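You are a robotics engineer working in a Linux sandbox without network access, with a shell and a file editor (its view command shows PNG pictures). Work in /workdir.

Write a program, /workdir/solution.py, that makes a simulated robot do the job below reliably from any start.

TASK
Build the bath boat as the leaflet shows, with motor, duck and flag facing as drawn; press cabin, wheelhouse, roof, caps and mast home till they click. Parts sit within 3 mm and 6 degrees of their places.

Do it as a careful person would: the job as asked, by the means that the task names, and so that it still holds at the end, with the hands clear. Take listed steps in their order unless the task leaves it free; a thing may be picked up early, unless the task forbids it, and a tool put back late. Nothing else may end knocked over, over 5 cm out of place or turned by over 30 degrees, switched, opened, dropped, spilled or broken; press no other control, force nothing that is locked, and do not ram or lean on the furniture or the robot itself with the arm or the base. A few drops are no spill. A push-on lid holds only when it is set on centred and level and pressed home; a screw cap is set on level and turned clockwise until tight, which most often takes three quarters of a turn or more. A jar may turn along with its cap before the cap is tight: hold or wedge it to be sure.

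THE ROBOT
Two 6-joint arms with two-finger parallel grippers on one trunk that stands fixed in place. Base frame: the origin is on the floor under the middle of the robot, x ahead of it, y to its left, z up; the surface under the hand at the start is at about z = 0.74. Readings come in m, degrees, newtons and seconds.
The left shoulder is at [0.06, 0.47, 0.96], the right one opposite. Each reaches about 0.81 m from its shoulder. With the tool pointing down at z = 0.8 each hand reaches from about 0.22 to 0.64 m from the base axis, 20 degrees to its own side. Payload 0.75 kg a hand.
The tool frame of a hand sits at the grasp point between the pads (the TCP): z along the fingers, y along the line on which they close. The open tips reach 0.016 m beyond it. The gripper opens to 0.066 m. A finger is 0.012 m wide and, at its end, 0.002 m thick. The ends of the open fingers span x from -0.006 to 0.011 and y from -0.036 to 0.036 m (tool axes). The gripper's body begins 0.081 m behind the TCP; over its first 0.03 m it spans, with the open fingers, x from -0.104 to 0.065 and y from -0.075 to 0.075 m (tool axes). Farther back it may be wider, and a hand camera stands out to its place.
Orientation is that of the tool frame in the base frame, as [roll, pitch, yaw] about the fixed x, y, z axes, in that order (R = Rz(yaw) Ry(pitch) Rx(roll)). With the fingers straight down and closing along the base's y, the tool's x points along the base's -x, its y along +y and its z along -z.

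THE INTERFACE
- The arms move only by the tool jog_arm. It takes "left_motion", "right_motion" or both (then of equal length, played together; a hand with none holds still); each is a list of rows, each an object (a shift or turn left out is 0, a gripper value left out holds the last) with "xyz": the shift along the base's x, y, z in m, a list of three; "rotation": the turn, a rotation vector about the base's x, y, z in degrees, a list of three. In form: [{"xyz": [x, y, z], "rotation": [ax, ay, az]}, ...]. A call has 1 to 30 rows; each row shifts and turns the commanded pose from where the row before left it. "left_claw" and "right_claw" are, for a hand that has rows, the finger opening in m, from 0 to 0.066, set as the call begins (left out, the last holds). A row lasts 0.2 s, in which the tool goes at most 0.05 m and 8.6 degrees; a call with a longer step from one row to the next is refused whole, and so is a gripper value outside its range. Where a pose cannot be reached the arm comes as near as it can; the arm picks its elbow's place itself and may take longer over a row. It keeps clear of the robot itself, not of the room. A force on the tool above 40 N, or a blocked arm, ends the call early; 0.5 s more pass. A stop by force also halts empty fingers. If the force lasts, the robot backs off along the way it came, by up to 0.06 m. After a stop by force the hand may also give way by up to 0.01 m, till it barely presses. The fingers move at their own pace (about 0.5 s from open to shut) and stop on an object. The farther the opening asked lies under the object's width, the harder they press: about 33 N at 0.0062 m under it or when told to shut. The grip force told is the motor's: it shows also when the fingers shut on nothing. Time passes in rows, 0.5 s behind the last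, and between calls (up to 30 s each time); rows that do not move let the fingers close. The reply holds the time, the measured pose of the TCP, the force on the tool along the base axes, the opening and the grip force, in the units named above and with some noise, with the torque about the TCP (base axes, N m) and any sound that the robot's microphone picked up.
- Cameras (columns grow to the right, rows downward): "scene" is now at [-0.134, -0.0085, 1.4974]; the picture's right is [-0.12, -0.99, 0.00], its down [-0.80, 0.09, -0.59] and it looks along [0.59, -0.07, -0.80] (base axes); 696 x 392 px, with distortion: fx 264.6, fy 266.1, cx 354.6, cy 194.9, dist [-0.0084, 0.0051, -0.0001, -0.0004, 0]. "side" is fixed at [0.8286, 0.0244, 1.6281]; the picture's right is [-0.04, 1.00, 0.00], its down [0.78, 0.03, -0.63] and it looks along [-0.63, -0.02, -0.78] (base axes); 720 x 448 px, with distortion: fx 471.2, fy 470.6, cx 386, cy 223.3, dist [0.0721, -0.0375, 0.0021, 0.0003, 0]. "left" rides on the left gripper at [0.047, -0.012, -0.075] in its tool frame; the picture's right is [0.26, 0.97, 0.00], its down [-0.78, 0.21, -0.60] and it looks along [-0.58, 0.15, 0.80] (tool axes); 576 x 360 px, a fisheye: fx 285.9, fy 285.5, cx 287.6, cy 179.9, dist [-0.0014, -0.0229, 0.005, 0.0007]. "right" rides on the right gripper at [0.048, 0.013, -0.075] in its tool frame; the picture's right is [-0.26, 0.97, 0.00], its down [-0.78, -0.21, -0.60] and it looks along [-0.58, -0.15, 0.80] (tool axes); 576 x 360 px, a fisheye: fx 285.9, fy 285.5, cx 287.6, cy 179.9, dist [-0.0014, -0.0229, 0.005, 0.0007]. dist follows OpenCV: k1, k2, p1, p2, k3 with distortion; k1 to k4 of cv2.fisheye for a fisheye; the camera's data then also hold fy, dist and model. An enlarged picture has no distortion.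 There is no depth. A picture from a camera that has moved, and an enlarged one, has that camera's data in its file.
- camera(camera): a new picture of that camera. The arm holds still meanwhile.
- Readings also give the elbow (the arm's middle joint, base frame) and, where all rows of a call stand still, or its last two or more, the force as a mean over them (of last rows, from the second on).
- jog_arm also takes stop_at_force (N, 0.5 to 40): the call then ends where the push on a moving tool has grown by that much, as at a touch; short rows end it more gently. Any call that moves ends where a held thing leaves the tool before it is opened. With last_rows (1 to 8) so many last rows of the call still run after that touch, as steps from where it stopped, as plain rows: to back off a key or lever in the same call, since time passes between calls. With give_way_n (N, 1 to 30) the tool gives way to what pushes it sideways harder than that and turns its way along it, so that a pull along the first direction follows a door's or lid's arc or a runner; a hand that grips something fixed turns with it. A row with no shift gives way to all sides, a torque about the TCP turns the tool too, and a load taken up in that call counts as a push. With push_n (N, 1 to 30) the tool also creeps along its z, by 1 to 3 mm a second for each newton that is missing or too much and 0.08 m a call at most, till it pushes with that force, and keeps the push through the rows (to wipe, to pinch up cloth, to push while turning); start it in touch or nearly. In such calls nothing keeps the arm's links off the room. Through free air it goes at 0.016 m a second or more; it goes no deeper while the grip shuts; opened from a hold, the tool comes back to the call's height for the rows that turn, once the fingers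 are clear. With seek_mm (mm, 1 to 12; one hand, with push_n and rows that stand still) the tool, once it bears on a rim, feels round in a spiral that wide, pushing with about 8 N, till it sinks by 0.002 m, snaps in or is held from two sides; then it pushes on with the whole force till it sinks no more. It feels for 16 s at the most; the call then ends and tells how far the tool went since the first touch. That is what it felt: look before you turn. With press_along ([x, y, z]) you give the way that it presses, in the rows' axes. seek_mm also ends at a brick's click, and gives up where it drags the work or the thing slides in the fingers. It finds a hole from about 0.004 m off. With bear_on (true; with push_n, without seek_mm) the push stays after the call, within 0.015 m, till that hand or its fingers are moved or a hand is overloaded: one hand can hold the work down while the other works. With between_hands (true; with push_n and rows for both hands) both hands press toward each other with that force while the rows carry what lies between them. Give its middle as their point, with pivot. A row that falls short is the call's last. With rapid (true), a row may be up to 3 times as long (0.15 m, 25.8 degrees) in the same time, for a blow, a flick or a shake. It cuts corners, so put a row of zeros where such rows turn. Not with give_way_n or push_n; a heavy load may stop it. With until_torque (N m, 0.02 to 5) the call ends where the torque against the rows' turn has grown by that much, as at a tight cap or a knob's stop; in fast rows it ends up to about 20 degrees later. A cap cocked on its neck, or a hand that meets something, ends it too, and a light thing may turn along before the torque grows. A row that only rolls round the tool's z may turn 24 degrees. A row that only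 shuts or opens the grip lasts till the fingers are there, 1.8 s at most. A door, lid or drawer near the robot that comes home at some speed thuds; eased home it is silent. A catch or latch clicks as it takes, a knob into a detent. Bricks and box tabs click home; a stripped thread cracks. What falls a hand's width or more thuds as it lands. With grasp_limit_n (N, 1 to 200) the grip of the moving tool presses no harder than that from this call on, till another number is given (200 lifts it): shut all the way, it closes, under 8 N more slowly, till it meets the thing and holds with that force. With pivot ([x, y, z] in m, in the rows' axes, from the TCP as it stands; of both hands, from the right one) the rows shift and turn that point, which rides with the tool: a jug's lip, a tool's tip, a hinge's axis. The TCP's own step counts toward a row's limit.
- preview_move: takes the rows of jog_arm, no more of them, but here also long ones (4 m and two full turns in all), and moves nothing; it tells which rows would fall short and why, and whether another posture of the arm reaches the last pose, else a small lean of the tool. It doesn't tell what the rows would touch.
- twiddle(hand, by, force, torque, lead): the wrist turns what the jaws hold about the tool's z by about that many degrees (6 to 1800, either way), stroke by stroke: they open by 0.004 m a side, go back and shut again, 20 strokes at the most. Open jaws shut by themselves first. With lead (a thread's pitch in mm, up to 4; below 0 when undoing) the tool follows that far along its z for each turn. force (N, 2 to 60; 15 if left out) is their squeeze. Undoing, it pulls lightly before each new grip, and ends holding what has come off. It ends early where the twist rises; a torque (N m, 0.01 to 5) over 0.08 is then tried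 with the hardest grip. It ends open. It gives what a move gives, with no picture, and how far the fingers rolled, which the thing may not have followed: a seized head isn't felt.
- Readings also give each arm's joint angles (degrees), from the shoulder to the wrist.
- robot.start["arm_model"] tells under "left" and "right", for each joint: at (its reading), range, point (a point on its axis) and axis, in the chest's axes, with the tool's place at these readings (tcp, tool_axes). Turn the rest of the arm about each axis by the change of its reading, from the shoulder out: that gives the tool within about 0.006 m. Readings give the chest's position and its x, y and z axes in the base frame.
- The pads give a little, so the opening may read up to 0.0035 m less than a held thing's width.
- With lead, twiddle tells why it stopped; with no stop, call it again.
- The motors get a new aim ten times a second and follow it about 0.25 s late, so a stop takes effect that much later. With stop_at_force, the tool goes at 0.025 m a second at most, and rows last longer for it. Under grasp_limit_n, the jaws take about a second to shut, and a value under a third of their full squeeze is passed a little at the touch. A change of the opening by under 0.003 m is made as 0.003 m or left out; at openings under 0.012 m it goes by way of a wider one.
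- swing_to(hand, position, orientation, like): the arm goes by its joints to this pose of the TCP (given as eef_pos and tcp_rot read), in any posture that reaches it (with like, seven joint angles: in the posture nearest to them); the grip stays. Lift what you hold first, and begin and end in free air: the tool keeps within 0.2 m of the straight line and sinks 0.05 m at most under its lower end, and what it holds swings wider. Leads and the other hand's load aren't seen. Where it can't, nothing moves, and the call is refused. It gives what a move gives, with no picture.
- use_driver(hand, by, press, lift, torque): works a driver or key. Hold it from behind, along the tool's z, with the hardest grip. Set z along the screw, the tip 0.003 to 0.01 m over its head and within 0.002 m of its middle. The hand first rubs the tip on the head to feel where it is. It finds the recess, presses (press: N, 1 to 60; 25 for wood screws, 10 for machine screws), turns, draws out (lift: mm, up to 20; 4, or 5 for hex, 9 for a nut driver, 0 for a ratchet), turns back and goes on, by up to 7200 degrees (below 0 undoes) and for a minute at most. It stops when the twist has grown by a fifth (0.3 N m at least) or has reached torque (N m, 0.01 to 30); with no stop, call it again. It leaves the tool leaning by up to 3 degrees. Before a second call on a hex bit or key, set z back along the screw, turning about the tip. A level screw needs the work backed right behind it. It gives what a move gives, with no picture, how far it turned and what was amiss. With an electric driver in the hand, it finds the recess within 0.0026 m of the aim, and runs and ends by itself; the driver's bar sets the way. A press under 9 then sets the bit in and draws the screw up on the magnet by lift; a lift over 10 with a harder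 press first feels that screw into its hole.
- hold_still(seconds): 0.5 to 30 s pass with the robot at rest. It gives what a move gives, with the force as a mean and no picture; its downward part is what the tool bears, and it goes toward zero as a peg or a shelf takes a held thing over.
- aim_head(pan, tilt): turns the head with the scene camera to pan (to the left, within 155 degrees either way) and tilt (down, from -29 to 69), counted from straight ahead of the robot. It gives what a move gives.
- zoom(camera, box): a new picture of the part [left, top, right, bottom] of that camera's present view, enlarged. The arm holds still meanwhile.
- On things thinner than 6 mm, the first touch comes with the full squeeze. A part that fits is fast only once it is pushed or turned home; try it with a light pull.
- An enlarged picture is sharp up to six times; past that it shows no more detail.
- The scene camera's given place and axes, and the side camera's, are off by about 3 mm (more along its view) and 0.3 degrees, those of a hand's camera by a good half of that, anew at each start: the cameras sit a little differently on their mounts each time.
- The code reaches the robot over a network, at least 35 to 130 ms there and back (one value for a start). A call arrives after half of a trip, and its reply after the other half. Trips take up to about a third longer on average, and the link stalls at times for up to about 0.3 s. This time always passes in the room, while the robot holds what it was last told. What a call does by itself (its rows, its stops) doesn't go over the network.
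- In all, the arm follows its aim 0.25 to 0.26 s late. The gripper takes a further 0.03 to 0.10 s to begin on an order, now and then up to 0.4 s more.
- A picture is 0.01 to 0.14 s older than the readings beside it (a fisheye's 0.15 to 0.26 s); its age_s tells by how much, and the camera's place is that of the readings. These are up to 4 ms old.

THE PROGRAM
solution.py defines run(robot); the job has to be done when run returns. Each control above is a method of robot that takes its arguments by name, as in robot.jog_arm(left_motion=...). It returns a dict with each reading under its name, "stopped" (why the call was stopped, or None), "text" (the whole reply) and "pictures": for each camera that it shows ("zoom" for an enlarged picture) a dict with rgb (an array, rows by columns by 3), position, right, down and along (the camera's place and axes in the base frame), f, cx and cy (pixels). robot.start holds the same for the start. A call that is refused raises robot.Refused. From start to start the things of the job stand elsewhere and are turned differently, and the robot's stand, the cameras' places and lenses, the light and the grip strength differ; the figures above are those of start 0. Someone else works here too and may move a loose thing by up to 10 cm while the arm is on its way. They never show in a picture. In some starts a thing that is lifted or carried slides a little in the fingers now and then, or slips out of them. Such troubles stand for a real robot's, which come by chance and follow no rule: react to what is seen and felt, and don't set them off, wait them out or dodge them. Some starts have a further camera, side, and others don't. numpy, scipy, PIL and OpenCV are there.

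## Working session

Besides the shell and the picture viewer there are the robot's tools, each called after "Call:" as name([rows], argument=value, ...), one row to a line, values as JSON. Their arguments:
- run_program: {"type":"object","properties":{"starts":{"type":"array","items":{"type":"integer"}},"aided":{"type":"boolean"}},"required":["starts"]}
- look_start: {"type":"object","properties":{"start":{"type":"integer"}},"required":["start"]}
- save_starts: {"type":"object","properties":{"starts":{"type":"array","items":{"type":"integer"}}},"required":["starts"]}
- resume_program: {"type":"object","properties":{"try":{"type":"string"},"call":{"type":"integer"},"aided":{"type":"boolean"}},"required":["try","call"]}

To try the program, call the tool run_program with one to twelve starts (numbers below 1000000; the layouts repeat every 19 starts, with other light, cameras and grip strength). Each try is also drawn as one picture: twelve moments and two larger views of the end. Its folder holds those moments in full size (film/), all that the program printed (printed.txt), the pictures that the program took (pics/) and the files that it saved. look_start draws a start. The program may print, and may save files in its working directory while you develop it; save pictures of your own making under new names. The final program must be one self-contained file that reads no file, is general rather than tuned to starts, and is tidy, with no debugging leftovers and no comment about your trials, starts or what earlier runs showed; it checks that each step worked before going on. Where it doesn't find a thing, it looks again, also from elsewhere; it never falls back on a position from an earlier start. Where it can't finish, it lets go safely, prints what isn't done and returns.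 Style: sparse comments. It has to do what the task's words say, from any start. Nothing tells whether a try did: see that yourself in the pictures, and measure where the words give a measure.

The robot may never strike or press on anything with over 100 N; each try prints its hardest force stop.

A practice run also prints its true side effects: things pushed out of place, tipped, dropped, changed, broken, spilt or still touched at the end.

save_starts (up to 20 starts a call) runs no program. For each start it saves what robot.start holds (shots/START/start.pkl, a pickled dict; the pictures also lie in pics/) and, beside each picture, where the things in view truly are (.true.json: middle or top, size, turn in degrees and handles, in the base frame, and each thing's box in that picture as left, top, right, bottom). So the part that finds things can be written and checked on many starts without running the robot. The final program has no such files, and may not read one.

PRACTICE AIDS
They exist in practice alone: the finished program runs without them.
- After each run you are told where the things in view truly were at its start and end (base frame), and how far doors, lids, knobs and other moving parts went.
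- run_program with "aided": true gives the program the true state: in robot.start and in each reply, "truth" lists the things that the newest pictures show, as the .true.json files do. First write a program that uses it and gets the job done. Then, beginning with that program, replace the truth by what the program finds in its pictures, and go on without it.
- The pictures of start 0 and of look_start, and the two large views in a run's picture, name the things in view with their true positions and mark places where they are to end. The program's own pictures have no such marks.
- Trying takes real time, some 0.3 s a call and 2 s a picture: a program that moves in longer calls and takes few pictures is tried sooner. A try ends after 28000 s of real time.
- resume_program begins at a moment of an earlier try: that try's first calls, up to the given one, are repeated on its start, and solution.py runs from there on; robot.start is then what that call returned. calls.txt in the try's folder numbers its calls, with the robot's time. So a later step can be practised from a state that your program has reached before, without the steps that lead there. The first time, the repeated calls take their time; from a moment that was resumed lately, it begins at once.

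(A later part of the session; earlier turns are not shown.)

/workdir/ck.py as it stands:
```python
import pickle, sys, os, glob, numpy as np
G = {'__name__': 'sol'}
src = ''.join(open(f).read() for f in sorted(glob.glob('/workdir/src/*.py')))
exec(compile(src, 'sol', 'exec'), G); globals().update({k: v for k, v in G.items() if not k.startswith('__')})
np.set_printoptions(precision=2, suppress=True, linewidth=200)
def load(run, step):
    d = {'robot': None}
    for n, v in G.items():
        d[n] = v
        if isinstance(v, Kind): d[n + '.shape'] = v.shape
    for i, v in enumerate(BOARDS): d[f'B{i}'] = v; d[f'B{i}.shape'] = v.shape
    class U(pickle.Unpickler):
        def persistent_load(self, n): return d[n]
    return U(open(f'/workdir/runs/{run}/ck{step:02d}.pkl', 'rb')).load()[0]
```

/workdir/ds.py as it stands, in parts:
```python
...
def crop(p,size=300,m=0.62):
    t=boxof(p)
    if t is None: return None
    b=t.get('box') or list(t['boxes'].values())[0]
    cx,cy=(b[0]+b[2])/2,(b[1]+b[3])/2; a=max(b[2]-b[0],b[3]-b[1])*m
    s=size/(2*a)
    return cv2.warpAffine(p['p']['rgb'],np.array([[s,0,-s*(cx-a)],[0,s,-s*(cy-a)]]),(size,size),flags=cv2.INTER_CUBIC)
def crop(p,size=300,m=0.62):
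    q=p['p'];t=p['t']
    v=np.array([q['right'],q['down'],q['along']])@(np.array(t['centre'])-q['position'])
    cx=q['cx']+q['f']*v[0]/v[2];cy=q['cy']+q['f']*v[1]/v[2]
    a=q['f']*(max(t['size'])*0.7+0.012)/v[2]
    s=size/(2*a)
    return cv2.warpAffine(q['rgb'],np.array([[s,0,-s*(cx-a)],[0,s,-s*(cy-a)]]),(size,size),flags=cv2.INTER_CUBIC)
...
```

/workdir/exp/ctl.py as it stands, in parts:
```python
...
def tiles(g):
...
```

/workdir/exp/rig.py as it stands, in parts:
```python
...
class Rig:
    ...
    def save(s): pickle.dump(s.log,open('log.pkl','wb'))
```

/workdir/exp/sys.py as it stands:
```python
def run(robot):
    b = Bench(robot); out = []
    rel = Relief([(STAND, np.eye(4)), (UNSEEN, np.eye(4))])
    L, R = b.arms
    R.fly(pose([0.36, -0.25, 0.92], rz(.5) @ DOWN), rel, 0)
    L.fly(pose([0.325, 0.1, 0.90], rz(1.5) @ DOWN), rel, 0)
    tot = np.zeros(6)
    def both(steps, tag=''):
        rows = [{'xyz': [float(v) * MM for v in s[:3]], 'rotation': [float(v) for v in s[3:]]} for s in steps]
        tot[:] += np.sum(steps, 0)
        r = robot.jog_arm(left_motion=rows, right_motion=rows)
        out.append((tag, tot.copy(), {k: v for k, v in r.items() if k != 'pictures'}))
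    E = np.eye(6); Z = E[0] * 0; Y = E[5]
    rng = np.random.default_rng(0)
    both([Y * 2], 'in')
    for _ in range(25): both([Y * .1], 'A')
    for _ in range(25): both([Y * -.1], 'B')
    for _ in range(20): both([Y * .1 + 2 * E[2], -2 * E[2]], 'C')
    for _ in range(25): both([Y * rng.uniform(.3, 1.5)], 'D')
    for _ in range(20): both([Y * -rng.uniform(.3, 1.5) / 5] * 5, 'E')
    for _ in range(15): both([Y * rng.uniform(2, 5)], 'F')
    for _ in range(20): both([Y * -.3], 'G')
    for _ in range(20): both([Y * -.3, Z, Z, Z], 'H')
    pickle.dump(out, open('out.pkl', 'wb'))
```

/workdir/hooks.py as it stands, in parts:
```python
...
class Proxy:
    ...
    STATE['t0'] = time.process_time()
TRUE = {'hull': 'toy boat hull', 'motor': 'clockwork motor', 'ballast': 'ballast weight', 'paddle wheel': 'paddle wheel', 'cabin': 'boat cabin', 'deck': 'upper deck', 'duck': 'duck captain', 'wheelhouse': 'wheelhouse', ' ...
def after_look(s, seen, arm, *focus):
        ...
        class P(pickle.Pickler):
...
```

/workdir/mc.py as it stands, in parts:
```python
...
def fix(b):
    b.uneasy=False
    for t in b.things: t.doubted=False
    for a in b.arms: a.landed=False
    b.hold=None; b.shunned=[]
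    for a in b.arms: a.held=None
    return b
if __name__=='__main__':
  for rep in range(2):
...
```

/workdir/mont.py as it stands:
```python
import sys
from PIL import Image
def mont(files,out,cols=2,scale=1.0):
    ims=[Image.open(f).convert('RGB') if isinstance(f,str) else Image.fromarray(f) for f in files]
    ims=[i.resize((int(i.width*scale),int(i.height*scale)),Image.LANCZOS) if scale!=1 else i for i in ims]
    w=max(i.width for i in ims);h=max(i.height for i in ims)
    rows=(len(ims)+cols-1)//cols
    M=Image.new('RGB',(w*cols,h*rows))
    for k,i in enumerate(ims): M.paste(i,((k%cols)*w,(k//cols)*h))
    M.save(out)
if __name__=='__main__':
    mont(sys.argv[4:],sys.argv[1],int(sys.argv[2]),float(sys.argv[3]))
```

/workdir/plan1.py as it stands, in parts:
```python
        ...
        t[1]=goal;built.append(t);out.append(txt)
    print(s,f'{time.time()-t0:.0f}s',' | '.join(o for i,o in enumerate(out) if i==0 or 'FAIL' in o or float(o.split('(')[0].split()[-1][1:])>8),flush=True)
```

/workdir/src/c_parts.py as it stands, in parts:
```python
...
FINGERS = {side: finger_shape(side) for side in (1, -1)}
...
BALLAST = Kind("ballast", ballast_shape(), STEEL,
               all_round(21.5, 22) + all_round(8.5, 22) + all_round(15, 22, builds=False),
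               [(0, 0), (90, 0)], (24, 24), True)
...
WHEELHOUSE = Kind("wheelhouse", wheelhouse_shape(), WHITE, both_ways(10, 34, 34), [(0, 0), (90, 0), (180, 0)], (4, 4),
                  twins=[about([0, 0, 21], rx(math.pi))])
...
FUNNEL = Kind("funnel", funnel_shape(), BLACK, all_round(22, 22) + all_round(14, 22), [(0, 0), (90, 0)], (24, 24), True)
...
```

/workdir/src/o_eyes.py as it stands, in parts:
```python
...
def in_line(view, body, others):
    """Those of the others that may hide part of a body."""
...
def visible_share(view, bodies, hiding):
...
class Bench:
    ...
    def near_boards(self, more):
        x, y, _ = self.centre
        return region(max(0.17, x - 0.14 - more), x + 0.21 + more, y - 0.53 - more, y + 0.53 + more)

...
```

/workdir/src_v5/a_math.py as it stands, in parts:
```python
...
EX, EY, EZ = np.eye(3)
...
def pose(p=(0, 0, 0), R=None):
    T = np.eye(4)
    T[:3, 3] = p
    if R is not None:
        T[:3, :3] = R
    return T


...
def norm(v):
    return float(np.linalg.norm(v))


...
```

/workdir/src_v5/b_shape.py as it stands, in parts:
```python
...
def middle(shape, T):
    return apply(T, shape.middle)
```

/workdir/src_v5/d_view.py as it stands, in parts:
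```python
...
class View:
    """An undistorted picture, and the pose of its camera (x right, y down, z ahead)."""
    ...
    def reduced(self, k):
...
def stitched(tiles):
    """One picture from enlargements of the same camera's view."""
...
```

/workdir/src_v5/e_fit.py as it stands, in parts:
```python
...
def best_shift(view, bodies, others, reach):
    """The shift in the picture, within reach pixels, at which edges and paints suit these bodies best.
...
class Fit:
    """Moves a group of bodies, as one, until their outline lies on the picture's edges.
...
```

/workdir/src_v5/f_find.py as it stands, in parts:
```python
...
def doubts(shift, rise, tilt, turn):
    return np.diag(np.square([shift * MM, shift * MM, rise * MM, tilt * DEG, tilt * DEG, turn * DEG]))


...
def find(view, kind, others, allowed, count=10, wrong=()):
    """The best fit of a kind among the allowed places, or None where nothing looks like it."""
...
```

```bash
cd /workdir && sed -n 130,166p runs/030_start48/log.txt | cut -c1-190 | head -16; python -c "
from PIL import Image
im=Image.open('runs/030_start48/over0192.jpg'); print(im.size)
im.crop((0,0,im.size[0]//2,im.size[1])).save('t.png')"; python mont.py t2.png 3 0.8 runs/030_start48/look00{1,2,3,4,5}.jpg runs/030_start48/look025.jpg
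```

```text
[61] BERTH
[61] PICK hull
[62]   r go p[0.2964, -0.1537, 0.9981] off [1.3, 2.0, 1.1] [0.1, 0.1, 0.5] F [0, 1, -5] w66.0  q [53, 8, 92, -1, 81, 53]
[63]   r go p[0.2498, -0.4594, 1.085] off [-0.3, 0.6, 4.9] [1.0, -0.4, -0.1] F [6, 1, 3] w66.0  q [3, -31, 114, 0, 98, 4]
[64]   l go p[0.4533, 0.05, 0.8983] off [-5.9, -1.2, -15.8] [1.7, -0.2, -0.4] F [-14, 17, -2] w66.0  q [-51, 51, 41, 11, 85, -73]
[65]   l go p[0.4645, 0.0436, 0.8117] off [-1.6, 0.6, -2.3] [0.0, -0.3, 0.1] F [2, -3, 3] w66.0  q [-50, 57, 45, 10, 73, -75]
[65]   LOOK 11 l ['hull']
[66]     fit hull         ok  e0.63 p2.3 n300 m3 [-1.4, 0.5, -0.1] [-0.0, -0.0, 0.1]
[66]     = hull at [0.4602, 0.0477, 0.7631] yaw 114.9 tilt 0.1 sd [0.3, 0.3, 0.4] [0.1, 0.1, 0.2] true [0.464, 0.044, 0.763] 115.0 0
[67]   l go p[0.4652, 0.044, 0.8054] off [-0.2, 0.4, -0.6] [-0.1, -0.0, -0.0] F [1, -2, 3] w66.0  q ++0+--
[67]       miss [0.2, -0.4, 0.6] [-0.0, 0.2, 0.1] 
[68]   l grip 31.4 -> 30.9 F [-11, 13, 1] 0.1
[69]   l go p[0.4637, 0.0457, 0.7941] off [-1.2, 1.4, -2.0] [0.5, 0.5, 0.1] F [-11, 13, 2] w30.9  q -++---
[69]       miss [1.3, -1.5, 1.9] [-0.4, -0.8, -0.2] 
[69]   LOOK 12 l ['hull']
[70]     fit hull         ok  e0.60 p2.2 n300 m2 [-0.4, 0.0, 0.1] [-0.0, -0.2, 0.0]
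(2780, 840)
```

View /workdir/t.png

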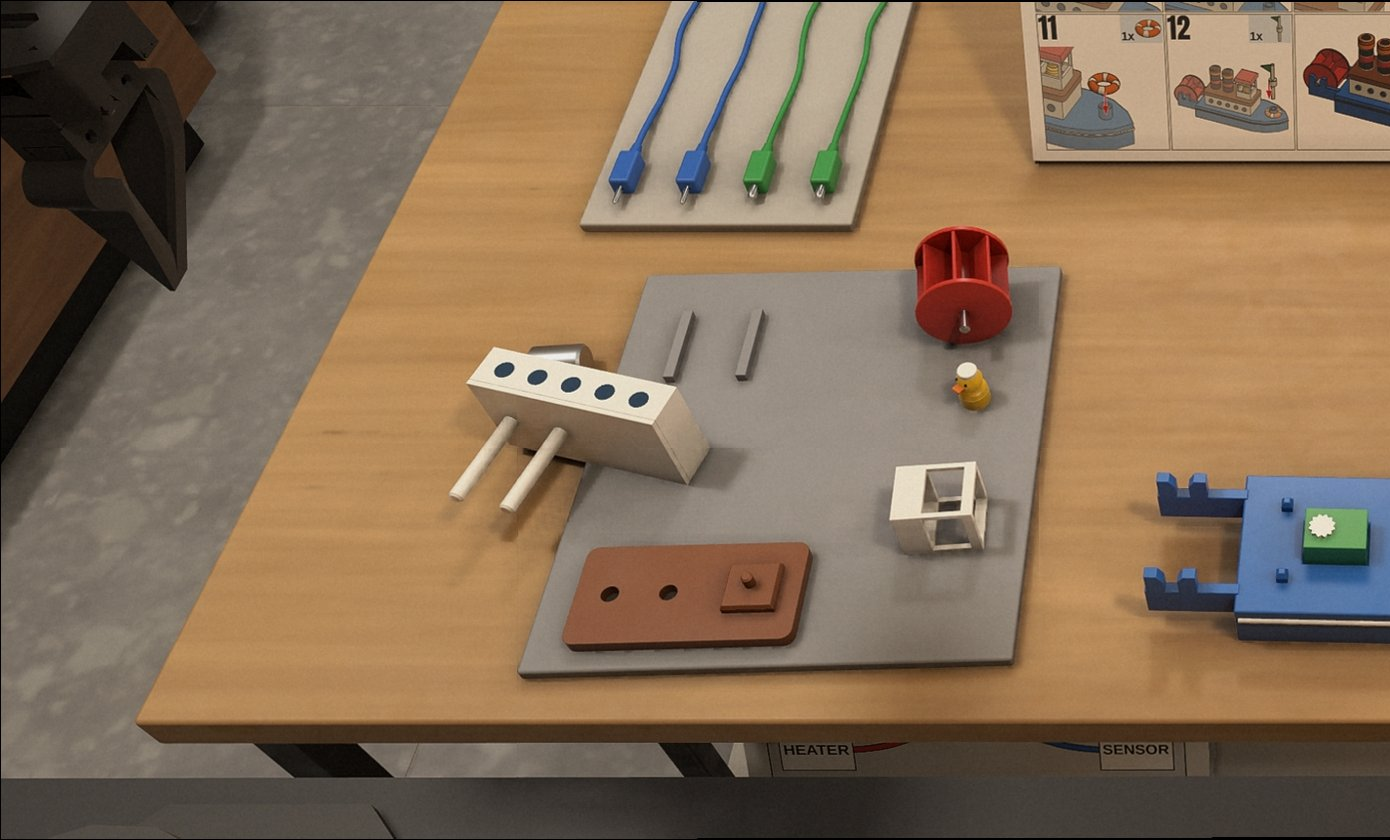

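View /workdir/t2.png

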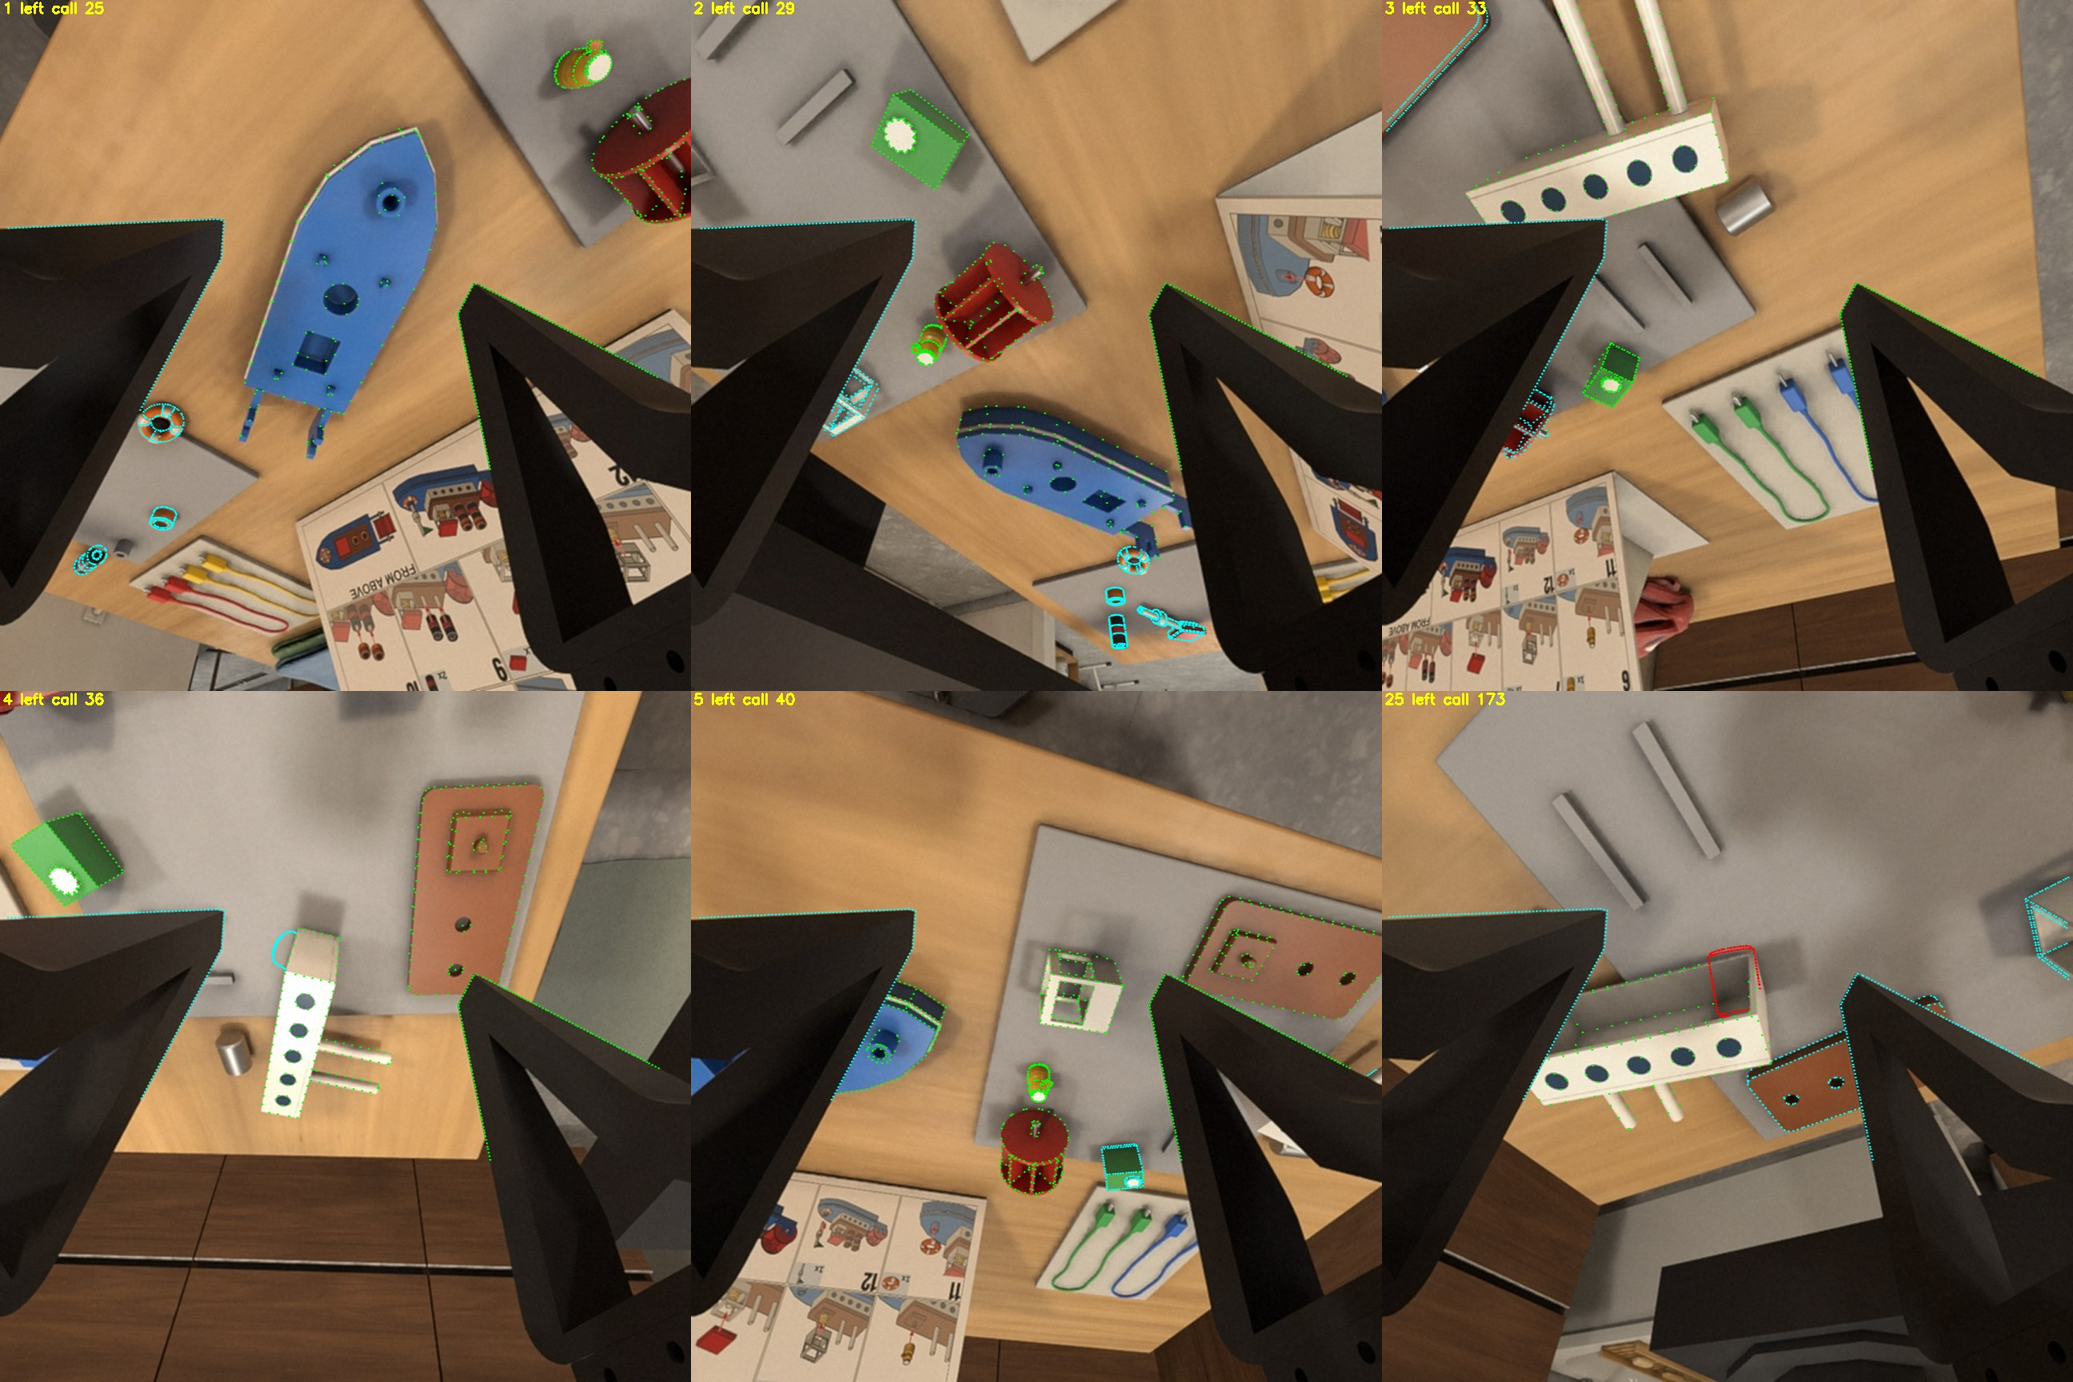

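```bash
cd /workdir && ls runs/030_start48 | grep -v -E "^look|^over|^ck"; ls runs/030_start48/pics | head -30; ls runs/030_start48/pics | wc -l; grep -n -B2 -A6 "score" src/e_fit.py | sed -n 1,50p; grep -n -A22 "^def stitched" src/d_view.py; sed -n 1,40p src/d_view.py; cat ov.py | head -30
```

```text
calls.txt
film
film.png
log.txt
pics
printed.txt
sends.pkl
solution.py
000_left.json
000_left.png
000_right.json
000_right.png
000_scene.json
000_scene.png
000_side.json
000_side.png
007_scene.json
007_scene.png
008_zoom.json
008_zoom.png
009_zoom.json
009_zoom.png
010_zoom.json
010_zoom.png
011_zoom.json
011_zoom.png
012_zoom.json
012_zoom.png
013_zoom.json
013_zoom.png
014_zoom.json
014_zoom.png
015_zoom.json
015_zoom.png
016_zoom.json
016_zoom.png
017_zoom.json
017_zoom.png
694
32-    """The shift in the picture, within reach pixels, at which edges and paints suit these bodies best.
33-
34:    Returns its score and the bodies turned about the camera to lie there."""
35-    drawing = Drawing(view, bodies + others, len(bodies), 70)
36-    outline = drawing.outline(90)
37-    if len(outline.P) < 15:
38-        return -9.0, bodies
39-    _, uv, _, across = outline.locate(view)
40-    spots, paints = drawing.inside(70)
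--
46-
47-    doubled = (across[:, 0] - 1j * across[:, 1]) ** 2
48:    score = np.einsum("nyx,n->yx", around(view.grain(), uv), doubled.astype(np.complex64)).real / len(uv)
49:    score += PAINT_WEIGHT * colour_odds().take(around(view.bins(), spots) + paints[:, None, None] * BINS ** 3).mean(0)
50:    y, x = np.unravel_index(score.argmax(), score.shape)
51-    M = about(view.T[:3, 3] / MM, align(view.ray(uv.mean(0)), view.ray(uv.mean(0) + steps[[x, y]])))
52:    return float(score.max()), [(s, M @ T) for s, T in bodies]
53-
54-
55-class Fit:
56-    """Moves a group of bodies, as one, until their outline lies on the picture's edges.
57-
58-    doubt is how far off they may be: a covariance of three shifts and three turns about the first one's middle."""
--
74-
75-    @property
76:    def score(self):
77-        return self.edges + PAINT_WEIGHT * self.paint
78-
79-    @property
80-    def bodies(self):
81-        M = pose(self.pivot + self.change[:3], rot(self.change[3:])) @ pose(-self.pivot)
82-        return [(s, M @ T) for s, T in self.start]
89:def stitched(tiles):
90-    """One picture from enlargements of the same camera's view."""
91-    f = np.mean([t["f"] for t in tiles])
92-    spans = [(np.array([[0, 0], t["rgb"].shape[1::-1]]) - [t["cx"], t["cy"]]) * f / t["f"] for t in tiles]
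93-    corner = np.floor(np.min(spans, (0, 1)))
94-    rgb = np.zeros((*np.ceil(np.max(spans, (0, 1)) - corner).astype(int)[::-1], 3), np.uint8)
95-    for tile, span in zip(tiles, spans):
96-        (x0, y0), (x1, y1) = np.round(span - corner).astype(int)
97-        k = tile["f"] / f
98-        start = (corner + [x0, y0] + 0.5) * k + [tile["cx"], tile["cy"]] - 0.5
99-        rgb[y0:y1, x0:x1] = cv2.warpAffine(tile["rgb"], np.c_[np.eye(2) * k, start], (x1 - x0, y1 - y0), None,
100-                                           cv2.INTER_CUBIC | cv2.WARP_INVERSE_MAP, cv2.BORDER_REPLICATE)
101-    return dict(tiles[0], rgb=rgb, f=f, cx=-corner[0], cy=-corner[1])
102-
103-
104-class Drawing:
105-    """What a view would show of these (shape, pose) bodies, round the first `own` of them."""
106-
107-    def __init__(self, view, bodies, own=1, limit=300):
108-        self.view, self.bodies, self.own = view, bodies, own
109-        self.seen = [view.project(apply(T, s.points)) for s, T in bodies]
110-        self.front = [s.normals @ apply(inv(T), view.T[:3, 3]) > s.offsets + 1e-7 for s, T in bodies]
111-        uv = np.vstack([uv for uv, _ in self.seen[:own]])

# ---------------------------------------------------------------- seeing

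def spread(counts):
    """For runs of these lengths: which run each item is in, and its place in that run."""
    run = np.repeat(np.arange(len(counts)), counts)
    return run, np.arange(len(run)) - np.repeat(np.cumsum(counts) - counts, counts)


class View:
    """An undistorted picture, and the pose of its camera (x right, y down, z ahead)."""

    def __init__(self, picture, T=None, gain=None):
        self.rgb = np.asarray(picture["rgb"])
        self.f = float(picture["f"])
        self.centre = np.array([picture["cx"], picture["cy"]], float) - 0.5
        self.size = np.array(self.rgb.shape[1::-1])
        self.T = camera_pose(picture) if T is None else T
        self.gain = gain or exposure_gain(self.rgb)
        self.smooth = cv2.GaussianBlur(self.rgb.astype(np.float32), (0, 0), 0.8) * self.gain
        self.cache = {}

    def reduced(self, k):
        k = 2 ** (round(2 * math.log2(max(1, k))) / 2)
        if k > 1 and k not in self.cache:
            cx, cy = (self.centre + 0.5) / k
            rgb = cv2.resize(self.rgb, None, fx=1 / k, fy=1 / k, interpolation=cv2.INTER_AREA)
            self.cache[k] = View(dict(rgb=rgb, f=self.f / k, cx=cx, cy=cy), self.T, self.gain)
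        view = self.cache.get(k, self)
        view.T = self.T
        return view

    def bins(self):
        if "bins" not in self.cache:
            self.cache["bins"] = colour_bin(self.smooth)
        return self.cache["bins"]

    def project(self, P):
        P = (P - self.T[:3, 3]) @ self.T[:3, :3]
        return P[..., :2] / np.maximum(P[..., 2:], 1e-3) * self.f + self.centre, P[..., 2]
from dev import *
def pic(p):
    d=json.load(open(p+'.json')); d['rgb']=np.array(Image.open(p+'.png').convert('RGB')); return d
def overview(run,k=1):
    sc=sorted(glob.glob(f'/workdir/runs/{run}/pics/*_scene.png'))[k]
    n0=int(os.path.basename(sc)[:3]); tiles=[]
    for j in range(1,30):
        p=f'/workdir/runs/{run}/pics/{n0+j:03d}_zoom'
        if not os.path.exists(p+'.png'): break
        d=pic(p)
        if d['position'][2]<1.3: break
        tiles.append(d)
    return View(stitched(tiles))
```

```bash
cd /workdir && export OMP_NUM_THREADS=1 OPENBLAS_NUM_THREADS=1 && cat > sc.py <<'E'
from mc import *
import json
from PIL import Image
def pic(p):
    d=json.load(open(p+'.json')); d['rgb']=np.array(Image.open(p+'.png').convert('RGB')); return d
def overview(run,k=1):
    sc=sorted(glob.glob(f'/workdir/runs/{run}/pics/*_scene.png'))[k]
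    n0=int(os.path.basename(sc)[:3]); tiles=[]
    for j in range(1,30):
        p=f'/workdir/runs/{run}/pics/{n0+j:03d}_zoom'
        if not os.path.exists(p+'.png'): break
        d=pic(p)
        if d['position'][2]<1.3: break
        tiles.append(d)
    return View(stitched(tiles))
def hand(run,n):
    d=pickle.load(open(f'runs/{run}/look{n:03d}.pkl','rb'))
    return View(dict(rgb=cv2.imdecode(d['jpg'],1),f=d['f'],cx=d['centre'][0]+.5,cy=d['centre'][1]+.5),d['T']),d
if __name__=='__main__':
  out=[]
  for run in sys.argv[2:]:
    run=run.replace('runs/','')
    if not os.path.exists(f'runs/{run}/ck00.pkl'): continue
    b=fix(load(run,0)); _,d=hand(run,10)
    for t,(n,T,k,_) in zip(b.things,d['things']): t.local=T
    views=[('head',overview(run),[])]
    for n in range(1,11):
        v,d=hand(run,n); views.append(('hand',v,[(FINGERS[s],d['tool']@pose(s*d['width']/2*EY)) for s in (1,-1)]))
    for kind_,v,fing in views:
        for t in b.things[1:]:
            if kind_=='hand' and t.kind not in (BALLAST,FUNNEL,WHEELHOUSE): continue
            others=b.fixtures+[u.body for u in b.things if u is not t and u.known]+fing
            ok=b.near_boards(.1)
            f=find(v,t.kind,others+[t.body],ok)
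            out.append((run,kind_,t.name,False,f and f.score,f and f.edges))
            if kind_=='head' or visible_share(v,[t.body],in_line(v,t.body,others[len(b.fixtures):]))>.8:
                f=find(v,t.kind,others,lambda P:np.linalg.norm(P[...,:2]-t.middle[:2],axis=-1)<.06)
                if f and norm(middle(t.shape,f.T)-t.middle)<.012: out.append((run,kind_,t.name,True,f.score,f.edges))
    pickle.dump(out,open(sys.argv[1],'wb'))
E
(timeout 560 python sc.py sa.pkl runs/029_start4[3-8] > sa.log 2>&1 &) ; timeout 560 python sc.py sb.pkl runs/029_start49 runs/029_start5* > sb.log 2>&1; cat sa.log sb.log | tail; cat > sc2.py <<'E'
import pickle,numpy as np
np.set_printoptions(precision=2,suppress=True,linewidth=200,floatmode='fixed')
o=sum((pickle.load(open(f,'rb')) for f in('sa.pkl','sb.pkl')),[])
print({x[0] for x in o})
for k in('head','hand'):
  for n in dict.fromkeys(x[2] for x in o if x[1]==k):
    for tr in(True,False):
        a=np.array([(x[4],x[5]) for x in o if x[1:4]==(k,n,tr) and x[4] is not None])
        if len(a):
            a=a[np.argsort(a[:,0]*(1 if tr else -1))]
            print(k,f'{n:12}',tr,len(a),'score',a[:5,0],'edges',a[:5,1],'median',np.median(a,0))
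E
python sc2.py
```

```text
{'029_start49', '029_start44', '029_start47', '029_start53', '029_start45', '029_start51', '029_start52', '029_start46', '029_start43', '029_start54', '029_start50'}
head deck         True 11 score [0.97 1.00 1.00 1.01 1.02] edges [0.70 0.64 0.67 0.65 0.68] median [1.07 0.74]
head deck         False 10 score [0.34 0.24 0.23 0.20 0.20] edges [0.40 0.36 0.17 0.10 0.17] median [0.18 0.17]
head paddle wheel True 11 score [0.77 0.84 0.85 0.86 0.88] edges [0.56 0.62 0.56 0.58 0.58] median [0.88 0.62]
head cabin        True 11 score [0.84 0.87 0.88 0.88 0.88] edges [0.66 0.72 0.68 0.65 0.69] median [0.90 0.68]
head cabin        False 1 score [0.52] edges [0.43] median [0.52 0.43]
head roof         True 11 score [0.93 0.95 0.96 0.98 1.00] edges [0.56 0.58 0.60 0.61 0.63] median [1.02 0.66]
head roof         False 1 score [-0.39] edges [0.06] median [-0.39  0.06]
head motor        True 11 score [0.85 0.88 0.88 0.92 0.93] edges [0.50 0.59 0.54 0.60 0.61] median [0.93 0.60]
head motor        False 1 score [-0.28] edges [0.07] median [-0.28  0.07]
head cap          True 22 score [0.77 0.80 0.83 0.88 0.93] edges [0.60 0.50 0.50 0.55 0.67] median [0.97 0.68]
head cap          False 6 score [ 0.39  0.39  0.21  0.21 -0.07] edges [0.23 0.23 0.15 0.15 0.17] median [0.21 0.17]
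head life ring    True 11 score [0.70 0.74 0.75 0.75 0.77] edges [0.48 0.48 0.48 0.51 0.53] median [0.78 0.51]
head life ring    False 3 score [ 0.09 -0.03 -0.28] edges [0.16 0.07 0.13] median [-0.03  0.13]
head duck         True 11 score [0.72 0.77 0.80 0.80 0.82] edges [0.43 0.43 0.47 0.52 0.50] median [0.82 0.54]
head duck         False 3 score [ 0.35  0.25 -0.15] edges [0.19 0.18 0.09] median [0.25 0.18]
head mast         True 11 score [0.56 0.72 0.75 0.80 0.83] edges [0.45 0.56 0.61 0.61 0.58] median [0.83 0.61]
head mast         False 6 score [0.54 0.34 0.11 0.05 0.01] edges [0.45 0.36 0.10 0.09 0.14] median [0.08 0.15]
head wheelhouse   True 11 score [0.60 0.60 0.64 0.64 0.69] edges [0.47 0.49 0.49 0.48 0.52] median [0.70 0.53]
head wheelhouse   False 7 score [ 0.69  0.58  0.11  0.03 -0.02] edges [0.60 0.61 0.11 0.09 0.07] median [0.03 0.09]
head funnel       True 22 score [0.69 0.75 0.75 0.77 0.83] edges [0.51 0.66 0.54 0.60 0.58] median [0.94 0.65]
head funnel       False 22 score [1.02 1.02 0.78 0.78 0.39] edges [0.67 0.67 0.54 0.54 0.20] median [0.26 0.16]
head ballast      True 11 score [0.56 0.57 0.60 0.66 0.69] edges [0.52 0.49 0.47 0.58 0.56] median [0.70 0.58]
head ballast      False 11 score [0.57 0.56 0.47 0.45 0.45] edges [0.49 0.51 0.41 0.38 0.30] median [0.43 0.32]
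hand wheelhouse   True 17 score [0.45 0.50 0.51 0.52 0.53] edges [0.38 0.48 0.45 0.48 0.41] median [0.63 0.53]
hand wheelhouse   False 91 score [0.93 0.66 0.64 0.59 0.58] edges [0.81 0.39 0.37 0.52 0.57] median [0.32 0.20]
hand funnel       True 51 score [0.00 0.22 0.51 0.51 0.53] edges [0.20 0.26 0.43 0.48 0.43] median [0.92 0.66]
hand funnel       False 200 score [0.91 0.91 0.89 0.89 0.89] edges [0.59 0.59 0.67 0.67 0.56] median [0.29 0.17]
hand ballast      True 34 score [0.30 0.46 0.51 0.56 0.57] edges [0.30 0.44 0.48 0.55 0.44] median [0.67 0.55]
hand ballast      False 106 score [0.77 0.75 0.74 0.71 0.70] edges [0.60 0.73 0.59 0.62 0.65] median [0.46 0.34]
```

```bash
cd /workdir && export OMP_NUM_THREADS=1 OPENBLAS_NUM_THREADS=1 && cat > sw.py <<'E'
from sc import *
def scores(t,T,views,bodies):
    out=[]
    for view,fing in views:
        body=(t.shape,T); others=in_line(view,body,bodies+fing)
        if norm(middle(*body)-view.T[:3,3])<(.4 if fing else 9) and visible_share(view,[body],others)>.6:
            guess=best_shift(view.reduced(1.5),[body],others,12)[1][0][1]
            out.append(Fit(view,[body],doubts(6,3,5,8),others,6,guess).score)
    return np.array(out)
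for run in sys.argv[1:]:
    run=run.replace('runs/','')
    b=fix(load(run,0)); _,d=hand(run,10)
    for t,(n,T,k,_) in zip(b.things,d['things']): t.local=T
    views=[(overview(run),[])]; truth=[]
    for n in range(1,11):
        v,d=hand(run,n); views.append((v,[(FINGERS[s],d['tool']@pose(s*d['width']/2*EY)) for s in (1,-1)])); truth+=d['truth'] or []
    for t,tn in ((b.things[-1],'ballast weight'),(b.things[11],'wheelhouse'),(b.things[10],'flag mast')):
        c=[u['centre'] for u in truth if u['name']==tn]; c=c[0] if c else t.middle
        bodies=[u.body for u in b.things if u is not t and u.known]; t0=time.time(); rows=[]
        for i,(v,fing) in enumerate(views):
            f=find(v,t.kind,b.fixtures+bodies+fing,b.near_boards(.1))
            if f and f.score>.3:
                s=scores(t,f.T,views,bodies+b.furniture[:1]); rows.append((np.sum(s-.4)/(len(s)+1),i,norm(middle(t.shape,f.T)-c)<.02,f.score,middle(t.shape,f.T),s))
        rows.sort(key=lambda r:-r[0])
        print(run,t.name,f'{time.time()-t0:.0f}s')
        for tr in (True,False):
            for r in [r for r in rows if r[2]==tr][:1]: print('   ',tr,f'{r[0]:.2f} view {r[1]} own {r[3]:.2f}',r[4],r[5],'n',sum(x[2]==tr for x in rows))
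E
(timeout 560 python sw.py runs/030_start48 runs/029_start4[3-7] > sa.log 2>&1 &) ; timeout 560 python sw.py runs/029_start49 runs/029_start5* > sb.log 2>&1; sleep 10; cat sa.log sb.log
```

```text
029_start49 ballast 14s
    True 0.23 view 6 own 0.57 [0.4  0.18 0.77] [0.79 0.67 0.67 0.62] n 5
    False 0.09 view 10 own 0.59 [ 0.2  -0.26  0.75] [0.58] n 6
029_start49 wheelhouse 4s
    True 0.25 view 3 own 0.51 [0.53 0.2  0.76] [0.71 0.97 0.51] n 5
    False 0.00 view 10 own 0.59 [ 0.19 -0.25  0.76] [] n 4
029_start49 mast 6s
    True 0.27 view 7 own 0.94 [ 0.44 -0.31  0.76] [0.73 0.95 0.61] n 4
    False -0.17 view 2 own 0.69 [0.71 0.09 0.74] [0.07] n 4
029_start50 ballast 10s
    True 0.22 view 5 own 0.66 [0.32 0.28 0.76] [0.69 0.83 0.53 0.66] n 3
    False 0.06 view 10 own 0.51 [ 0.19 -0.21  0.76] [0.51] n 7
029_start50 wheelhouse 3s
    True 0.17 view 5 own 0.69 [0.3  0.21 0.76] [0.75 0.45 0.67] n 2
    False 0.00 view 10 own 0.58 [ 0.18 -0.04  0.76] [] n 4
029_start50 mast 7s
    True 0.38 view 7 own 1.02 [ 0.47 -0.16  0.75] [0.86 0.81 1.01 1.01 0.62] n 5
    False -0.20 view 2 own 0.63 [0.68 0.22 0.76] [-0.01] n 4
029_start51 ballast 9s
    True 0.25 view 0 own 0.77 [0.35 0.14 0.76] [0.77 0.71 0.57 0.79] n 4
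    False 0.00 view 10 own 0.48 [ 0.2  -0.48  0.76] [] n 7
029_start51 wheelhouse 3s
    True 0.20 view 6 own 0.51 [0.41 0.21 0.77] [0.67 0.78 0.63 0.55 0.59] n 6
    False -0.14 view 8 own 0.37 [ 0.67 -0.3   0.76] [0.11] n 2
029_start51 mast 5s
    True 0.29 view 8 own 0.65 [ 0.43 -0.32  0.75] [0.75 0.93 0.67 0.68] n 5
    False -0.07 view 2 own 0.61 [0.64 0.1  0.76] [0.26] n 3
029_start52 ballast 9s
    True 0.10 view 0 own 0.56 [0.43 0.37 0.75] [0.56 0.53 0.52] n 3
    False 0.06 view 9 own 0.49 [ 0.17 -0.16  0.75] [0.51] n 6
029_start52 wheelhouse 4s
    True 0.16 view 0 own 0.64 [0.32 0.09 0.76] [0.63 0.54 0.68] n 2
    False -0.09 view 6 own 0.41 [ 0.65 -0.28  0.76] [0.21] n 3
029_start52 mast 3s
    True 0.29 view 6 own 1.05 [ 0.46 -0.36  0.75] [0.65 1.06 0.75 0.62] n 5
    False -0.09 view 1 own 0.64 [0.64 0.13 0.74] [0.22] n 2
029_start53 ballast 9s
    True 0.22 view 5 own 0.71 [0.38 0.25 0.76] [0.7  0.69 0.71] n 4
    False -0.07 view 4 own 0.51 [0.29 0.38 0.76] [0.24 0.2  0.5 ] n 7
029_start53 wheelhouse 3s
    True 0.17 view 0 own 0.60 [0.27 0.26 0.76] [0.59 0.56 0.75] n 2
    False -0.11 view 3 own 0.35 [0.67 0.26 0.76] [0.18] n 5
029_start53 mast 7s
    True 0.29 view 10 own 0.77 [ 0.24 -0.16  0.75] [0.86 0.8 ] n 2
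    False -0.05 view 8 own 0.55 [ 0.62 -0.14  0.74] [0.14 0.5 ] n 6
029_start54 ballast 8s
    True 0.24 view 5 own 0.65 [0.39 0.04 0.76] [0.72 0.8  0.67 0.63] n 4
    False 0.00 view 9 own 0.62 [ 0.18 -0.21  0.75] [] n 6
029_start54 wheelhouse 3s
    True 0.19 view 5 own 0.74 [0.41 0.16 0.77] [0.61 0.83 0.52 0.61] n 4
    False 0.00 view 8 own 0.35 [ 0.25 -0.76  0.76] [] n 5
029_start54 mast 4s
    True 0.41 view 9 own 0.89 [ 0.39 -0.39  0.75] [0.8  1.07 0.9  0.9 ] n 4
    False -0.10 view 1 own 0.38 [0.6  0.06 0.76] [0.24 0.26] n 3
```

```bash
cd /workdir && sleep 20; cat sa.log
```

```text
030_start48 ballast 16s
    True 0.09 view 6 own 0.54 [0.47 0.48 0.75] [0.56 0.52] n 1
    False 0.00 view 2 own 0.68 [0.41 0.4  0.76] [] n 10
030_start48 wheelhouse 6s
    True 0.17 view 0 own 0.64 [0.35 0.24 0.77] [0.64 0.67] n 2
    False -0.14 view 2 own 0.36 [0.71 0.22 0.76] [0.12] n 4
030_start48 mast 8s
    True 0.35 view 0 own 0.76 [ 0.4  -0.33  0.75] [0.77 0.75 1.08] n 2
    False -0.07 view 3 own 0.38 [0.75 0.24 0.75] [0.25] n 6
029_start43 ballast 9s
    True 0.23 view 5 own 0.72 [0.55 0.25 0.77] [0.71 0.65 0.7  0.7 ] n 5
    False -0.10 view 10 own 0.45 [ 0.24 -0.2   0.75] [0.04 0.45] n 6
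029_start43 wheelhouse 5s
    True 0.16 view 5 own 0.61 [0.36 0.26 0.77] [0.66 0.61] n 2
    False 0.00 view 0 own 0.69 [0.2  0.1  0.76] [] n 6
029_start43 mast 10s
    True 0.31 view 8 own 0.89 [ 0.56 -0.43  0.75] [0.84 0.9 ] n 1
    False -0.08 view 2 own 0.46 [0.73 0.18 0.76] [0.23] n 5
029_start44 ballast 9s
    True 0.23 view 5 own 0.72 [0.46 0.3  0.77] [0.68 0.53 0.8  0.72] n 6
    False -0.08 view 8 own 0.33 [ 0.72 -0.24  0.75] [0.25] n 4
029_start44 wheelhouse 4s
    True 0.22 view 5 own 0.67 [0.3  0.28 0.76] [0.78 0.68] n 3
    False -0.12 view 8 own 0.32 [ 0.71 -0.22  0.76] [0.17] n 2
029_start44 mast 7s
    True 0.37 view 0 own 0.91 [ 0.5  -0.41  0.75] [0.91 0.83 0.93] n 2
    False 0.28 view 9 own 0.91 [ 0.5  -0.42  0.74] [0.81 0.6  0.89] n 3
029_start45 ballast 8s
    True 0.28 view 2 own 0.78 [0.42 0.24 0.76] [0.74 0.8  0.77] n 5
    False -0.01 view 4 own 0.50 [0.27 0.33 0.76] [0.27 0.5 ] n 6
029_start45 wheelhouse 4s
    True 0.15 view 0 own 0.70 [0.32 0.23 0.76] [0.69 0.47 0.63] n 2
    False -0.11 view 8 own 0.44 [ 0.65 -0.18  0.76] [0.19] n 3
029_start45 mast 7s
    True 0.40 view 0 own 0.83 [ 0.29 -0.39  0.75] [0.84 1.12 0.83] n 3
    False -0.10 view 3 own 0.37 [0.66 0.22 0.75] [0.19] n 4
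029_start46 ballast 10s
    True 0.23 view 6 own 0.69 [0.4  0.26 0.76] [0.59 0.64 0.71 0.73 0.69] n 5
    False -0.05 view 4 own 0.65 [0.19 0.32 0.75] [0.3] n 6
029_start46 wheelhouse 4s
    True 0.15 view 4 own 0.88 [0.31 0.31 0.76] [0.75 0.5 ] n 3
    False -0.06 view 7 own 0.37 [ 0.67 -0.17  0.76] [0.28] n 3
029_start46 mast 5s
    True 0.42 view 10 own 0.92 [ 0.32 -0.17  0.75] [0.98 1.01 0.91] n 2
    False -0.11 view 8 own 0.48 [ 0.66 -0.17  0.74] [0.26 0.22] n 5
029_start47 ballast 7s
    True 0.26 view 5 own 0.72 [0.37 0.13 0.76] [0.82 0.66 0.57 0.74 0.74] n 4
    False 0.03 view 10 own 0.46 [ 0.19 -0.26  0.75] [0.46] n 7
029_start47 wheelhouse 3s
    True 0.21 view 5 own 0.75 [0.31 0.1  0.77] [0.74 0.56 0.76] n 3
    False 0.00 view 10 own 0.39 [ 0.17 -0.26  0.77] [] n 4
029_start47 mast 6s
    True 0.40 view 0 own 0.91 [ 0.46 -0.45  0.75] [0.91 1.08 0.73 0.87] n 5
    False -0.07 view 2 own 0.58 [0.67 0.1  0.75] [0.26] n 3
```

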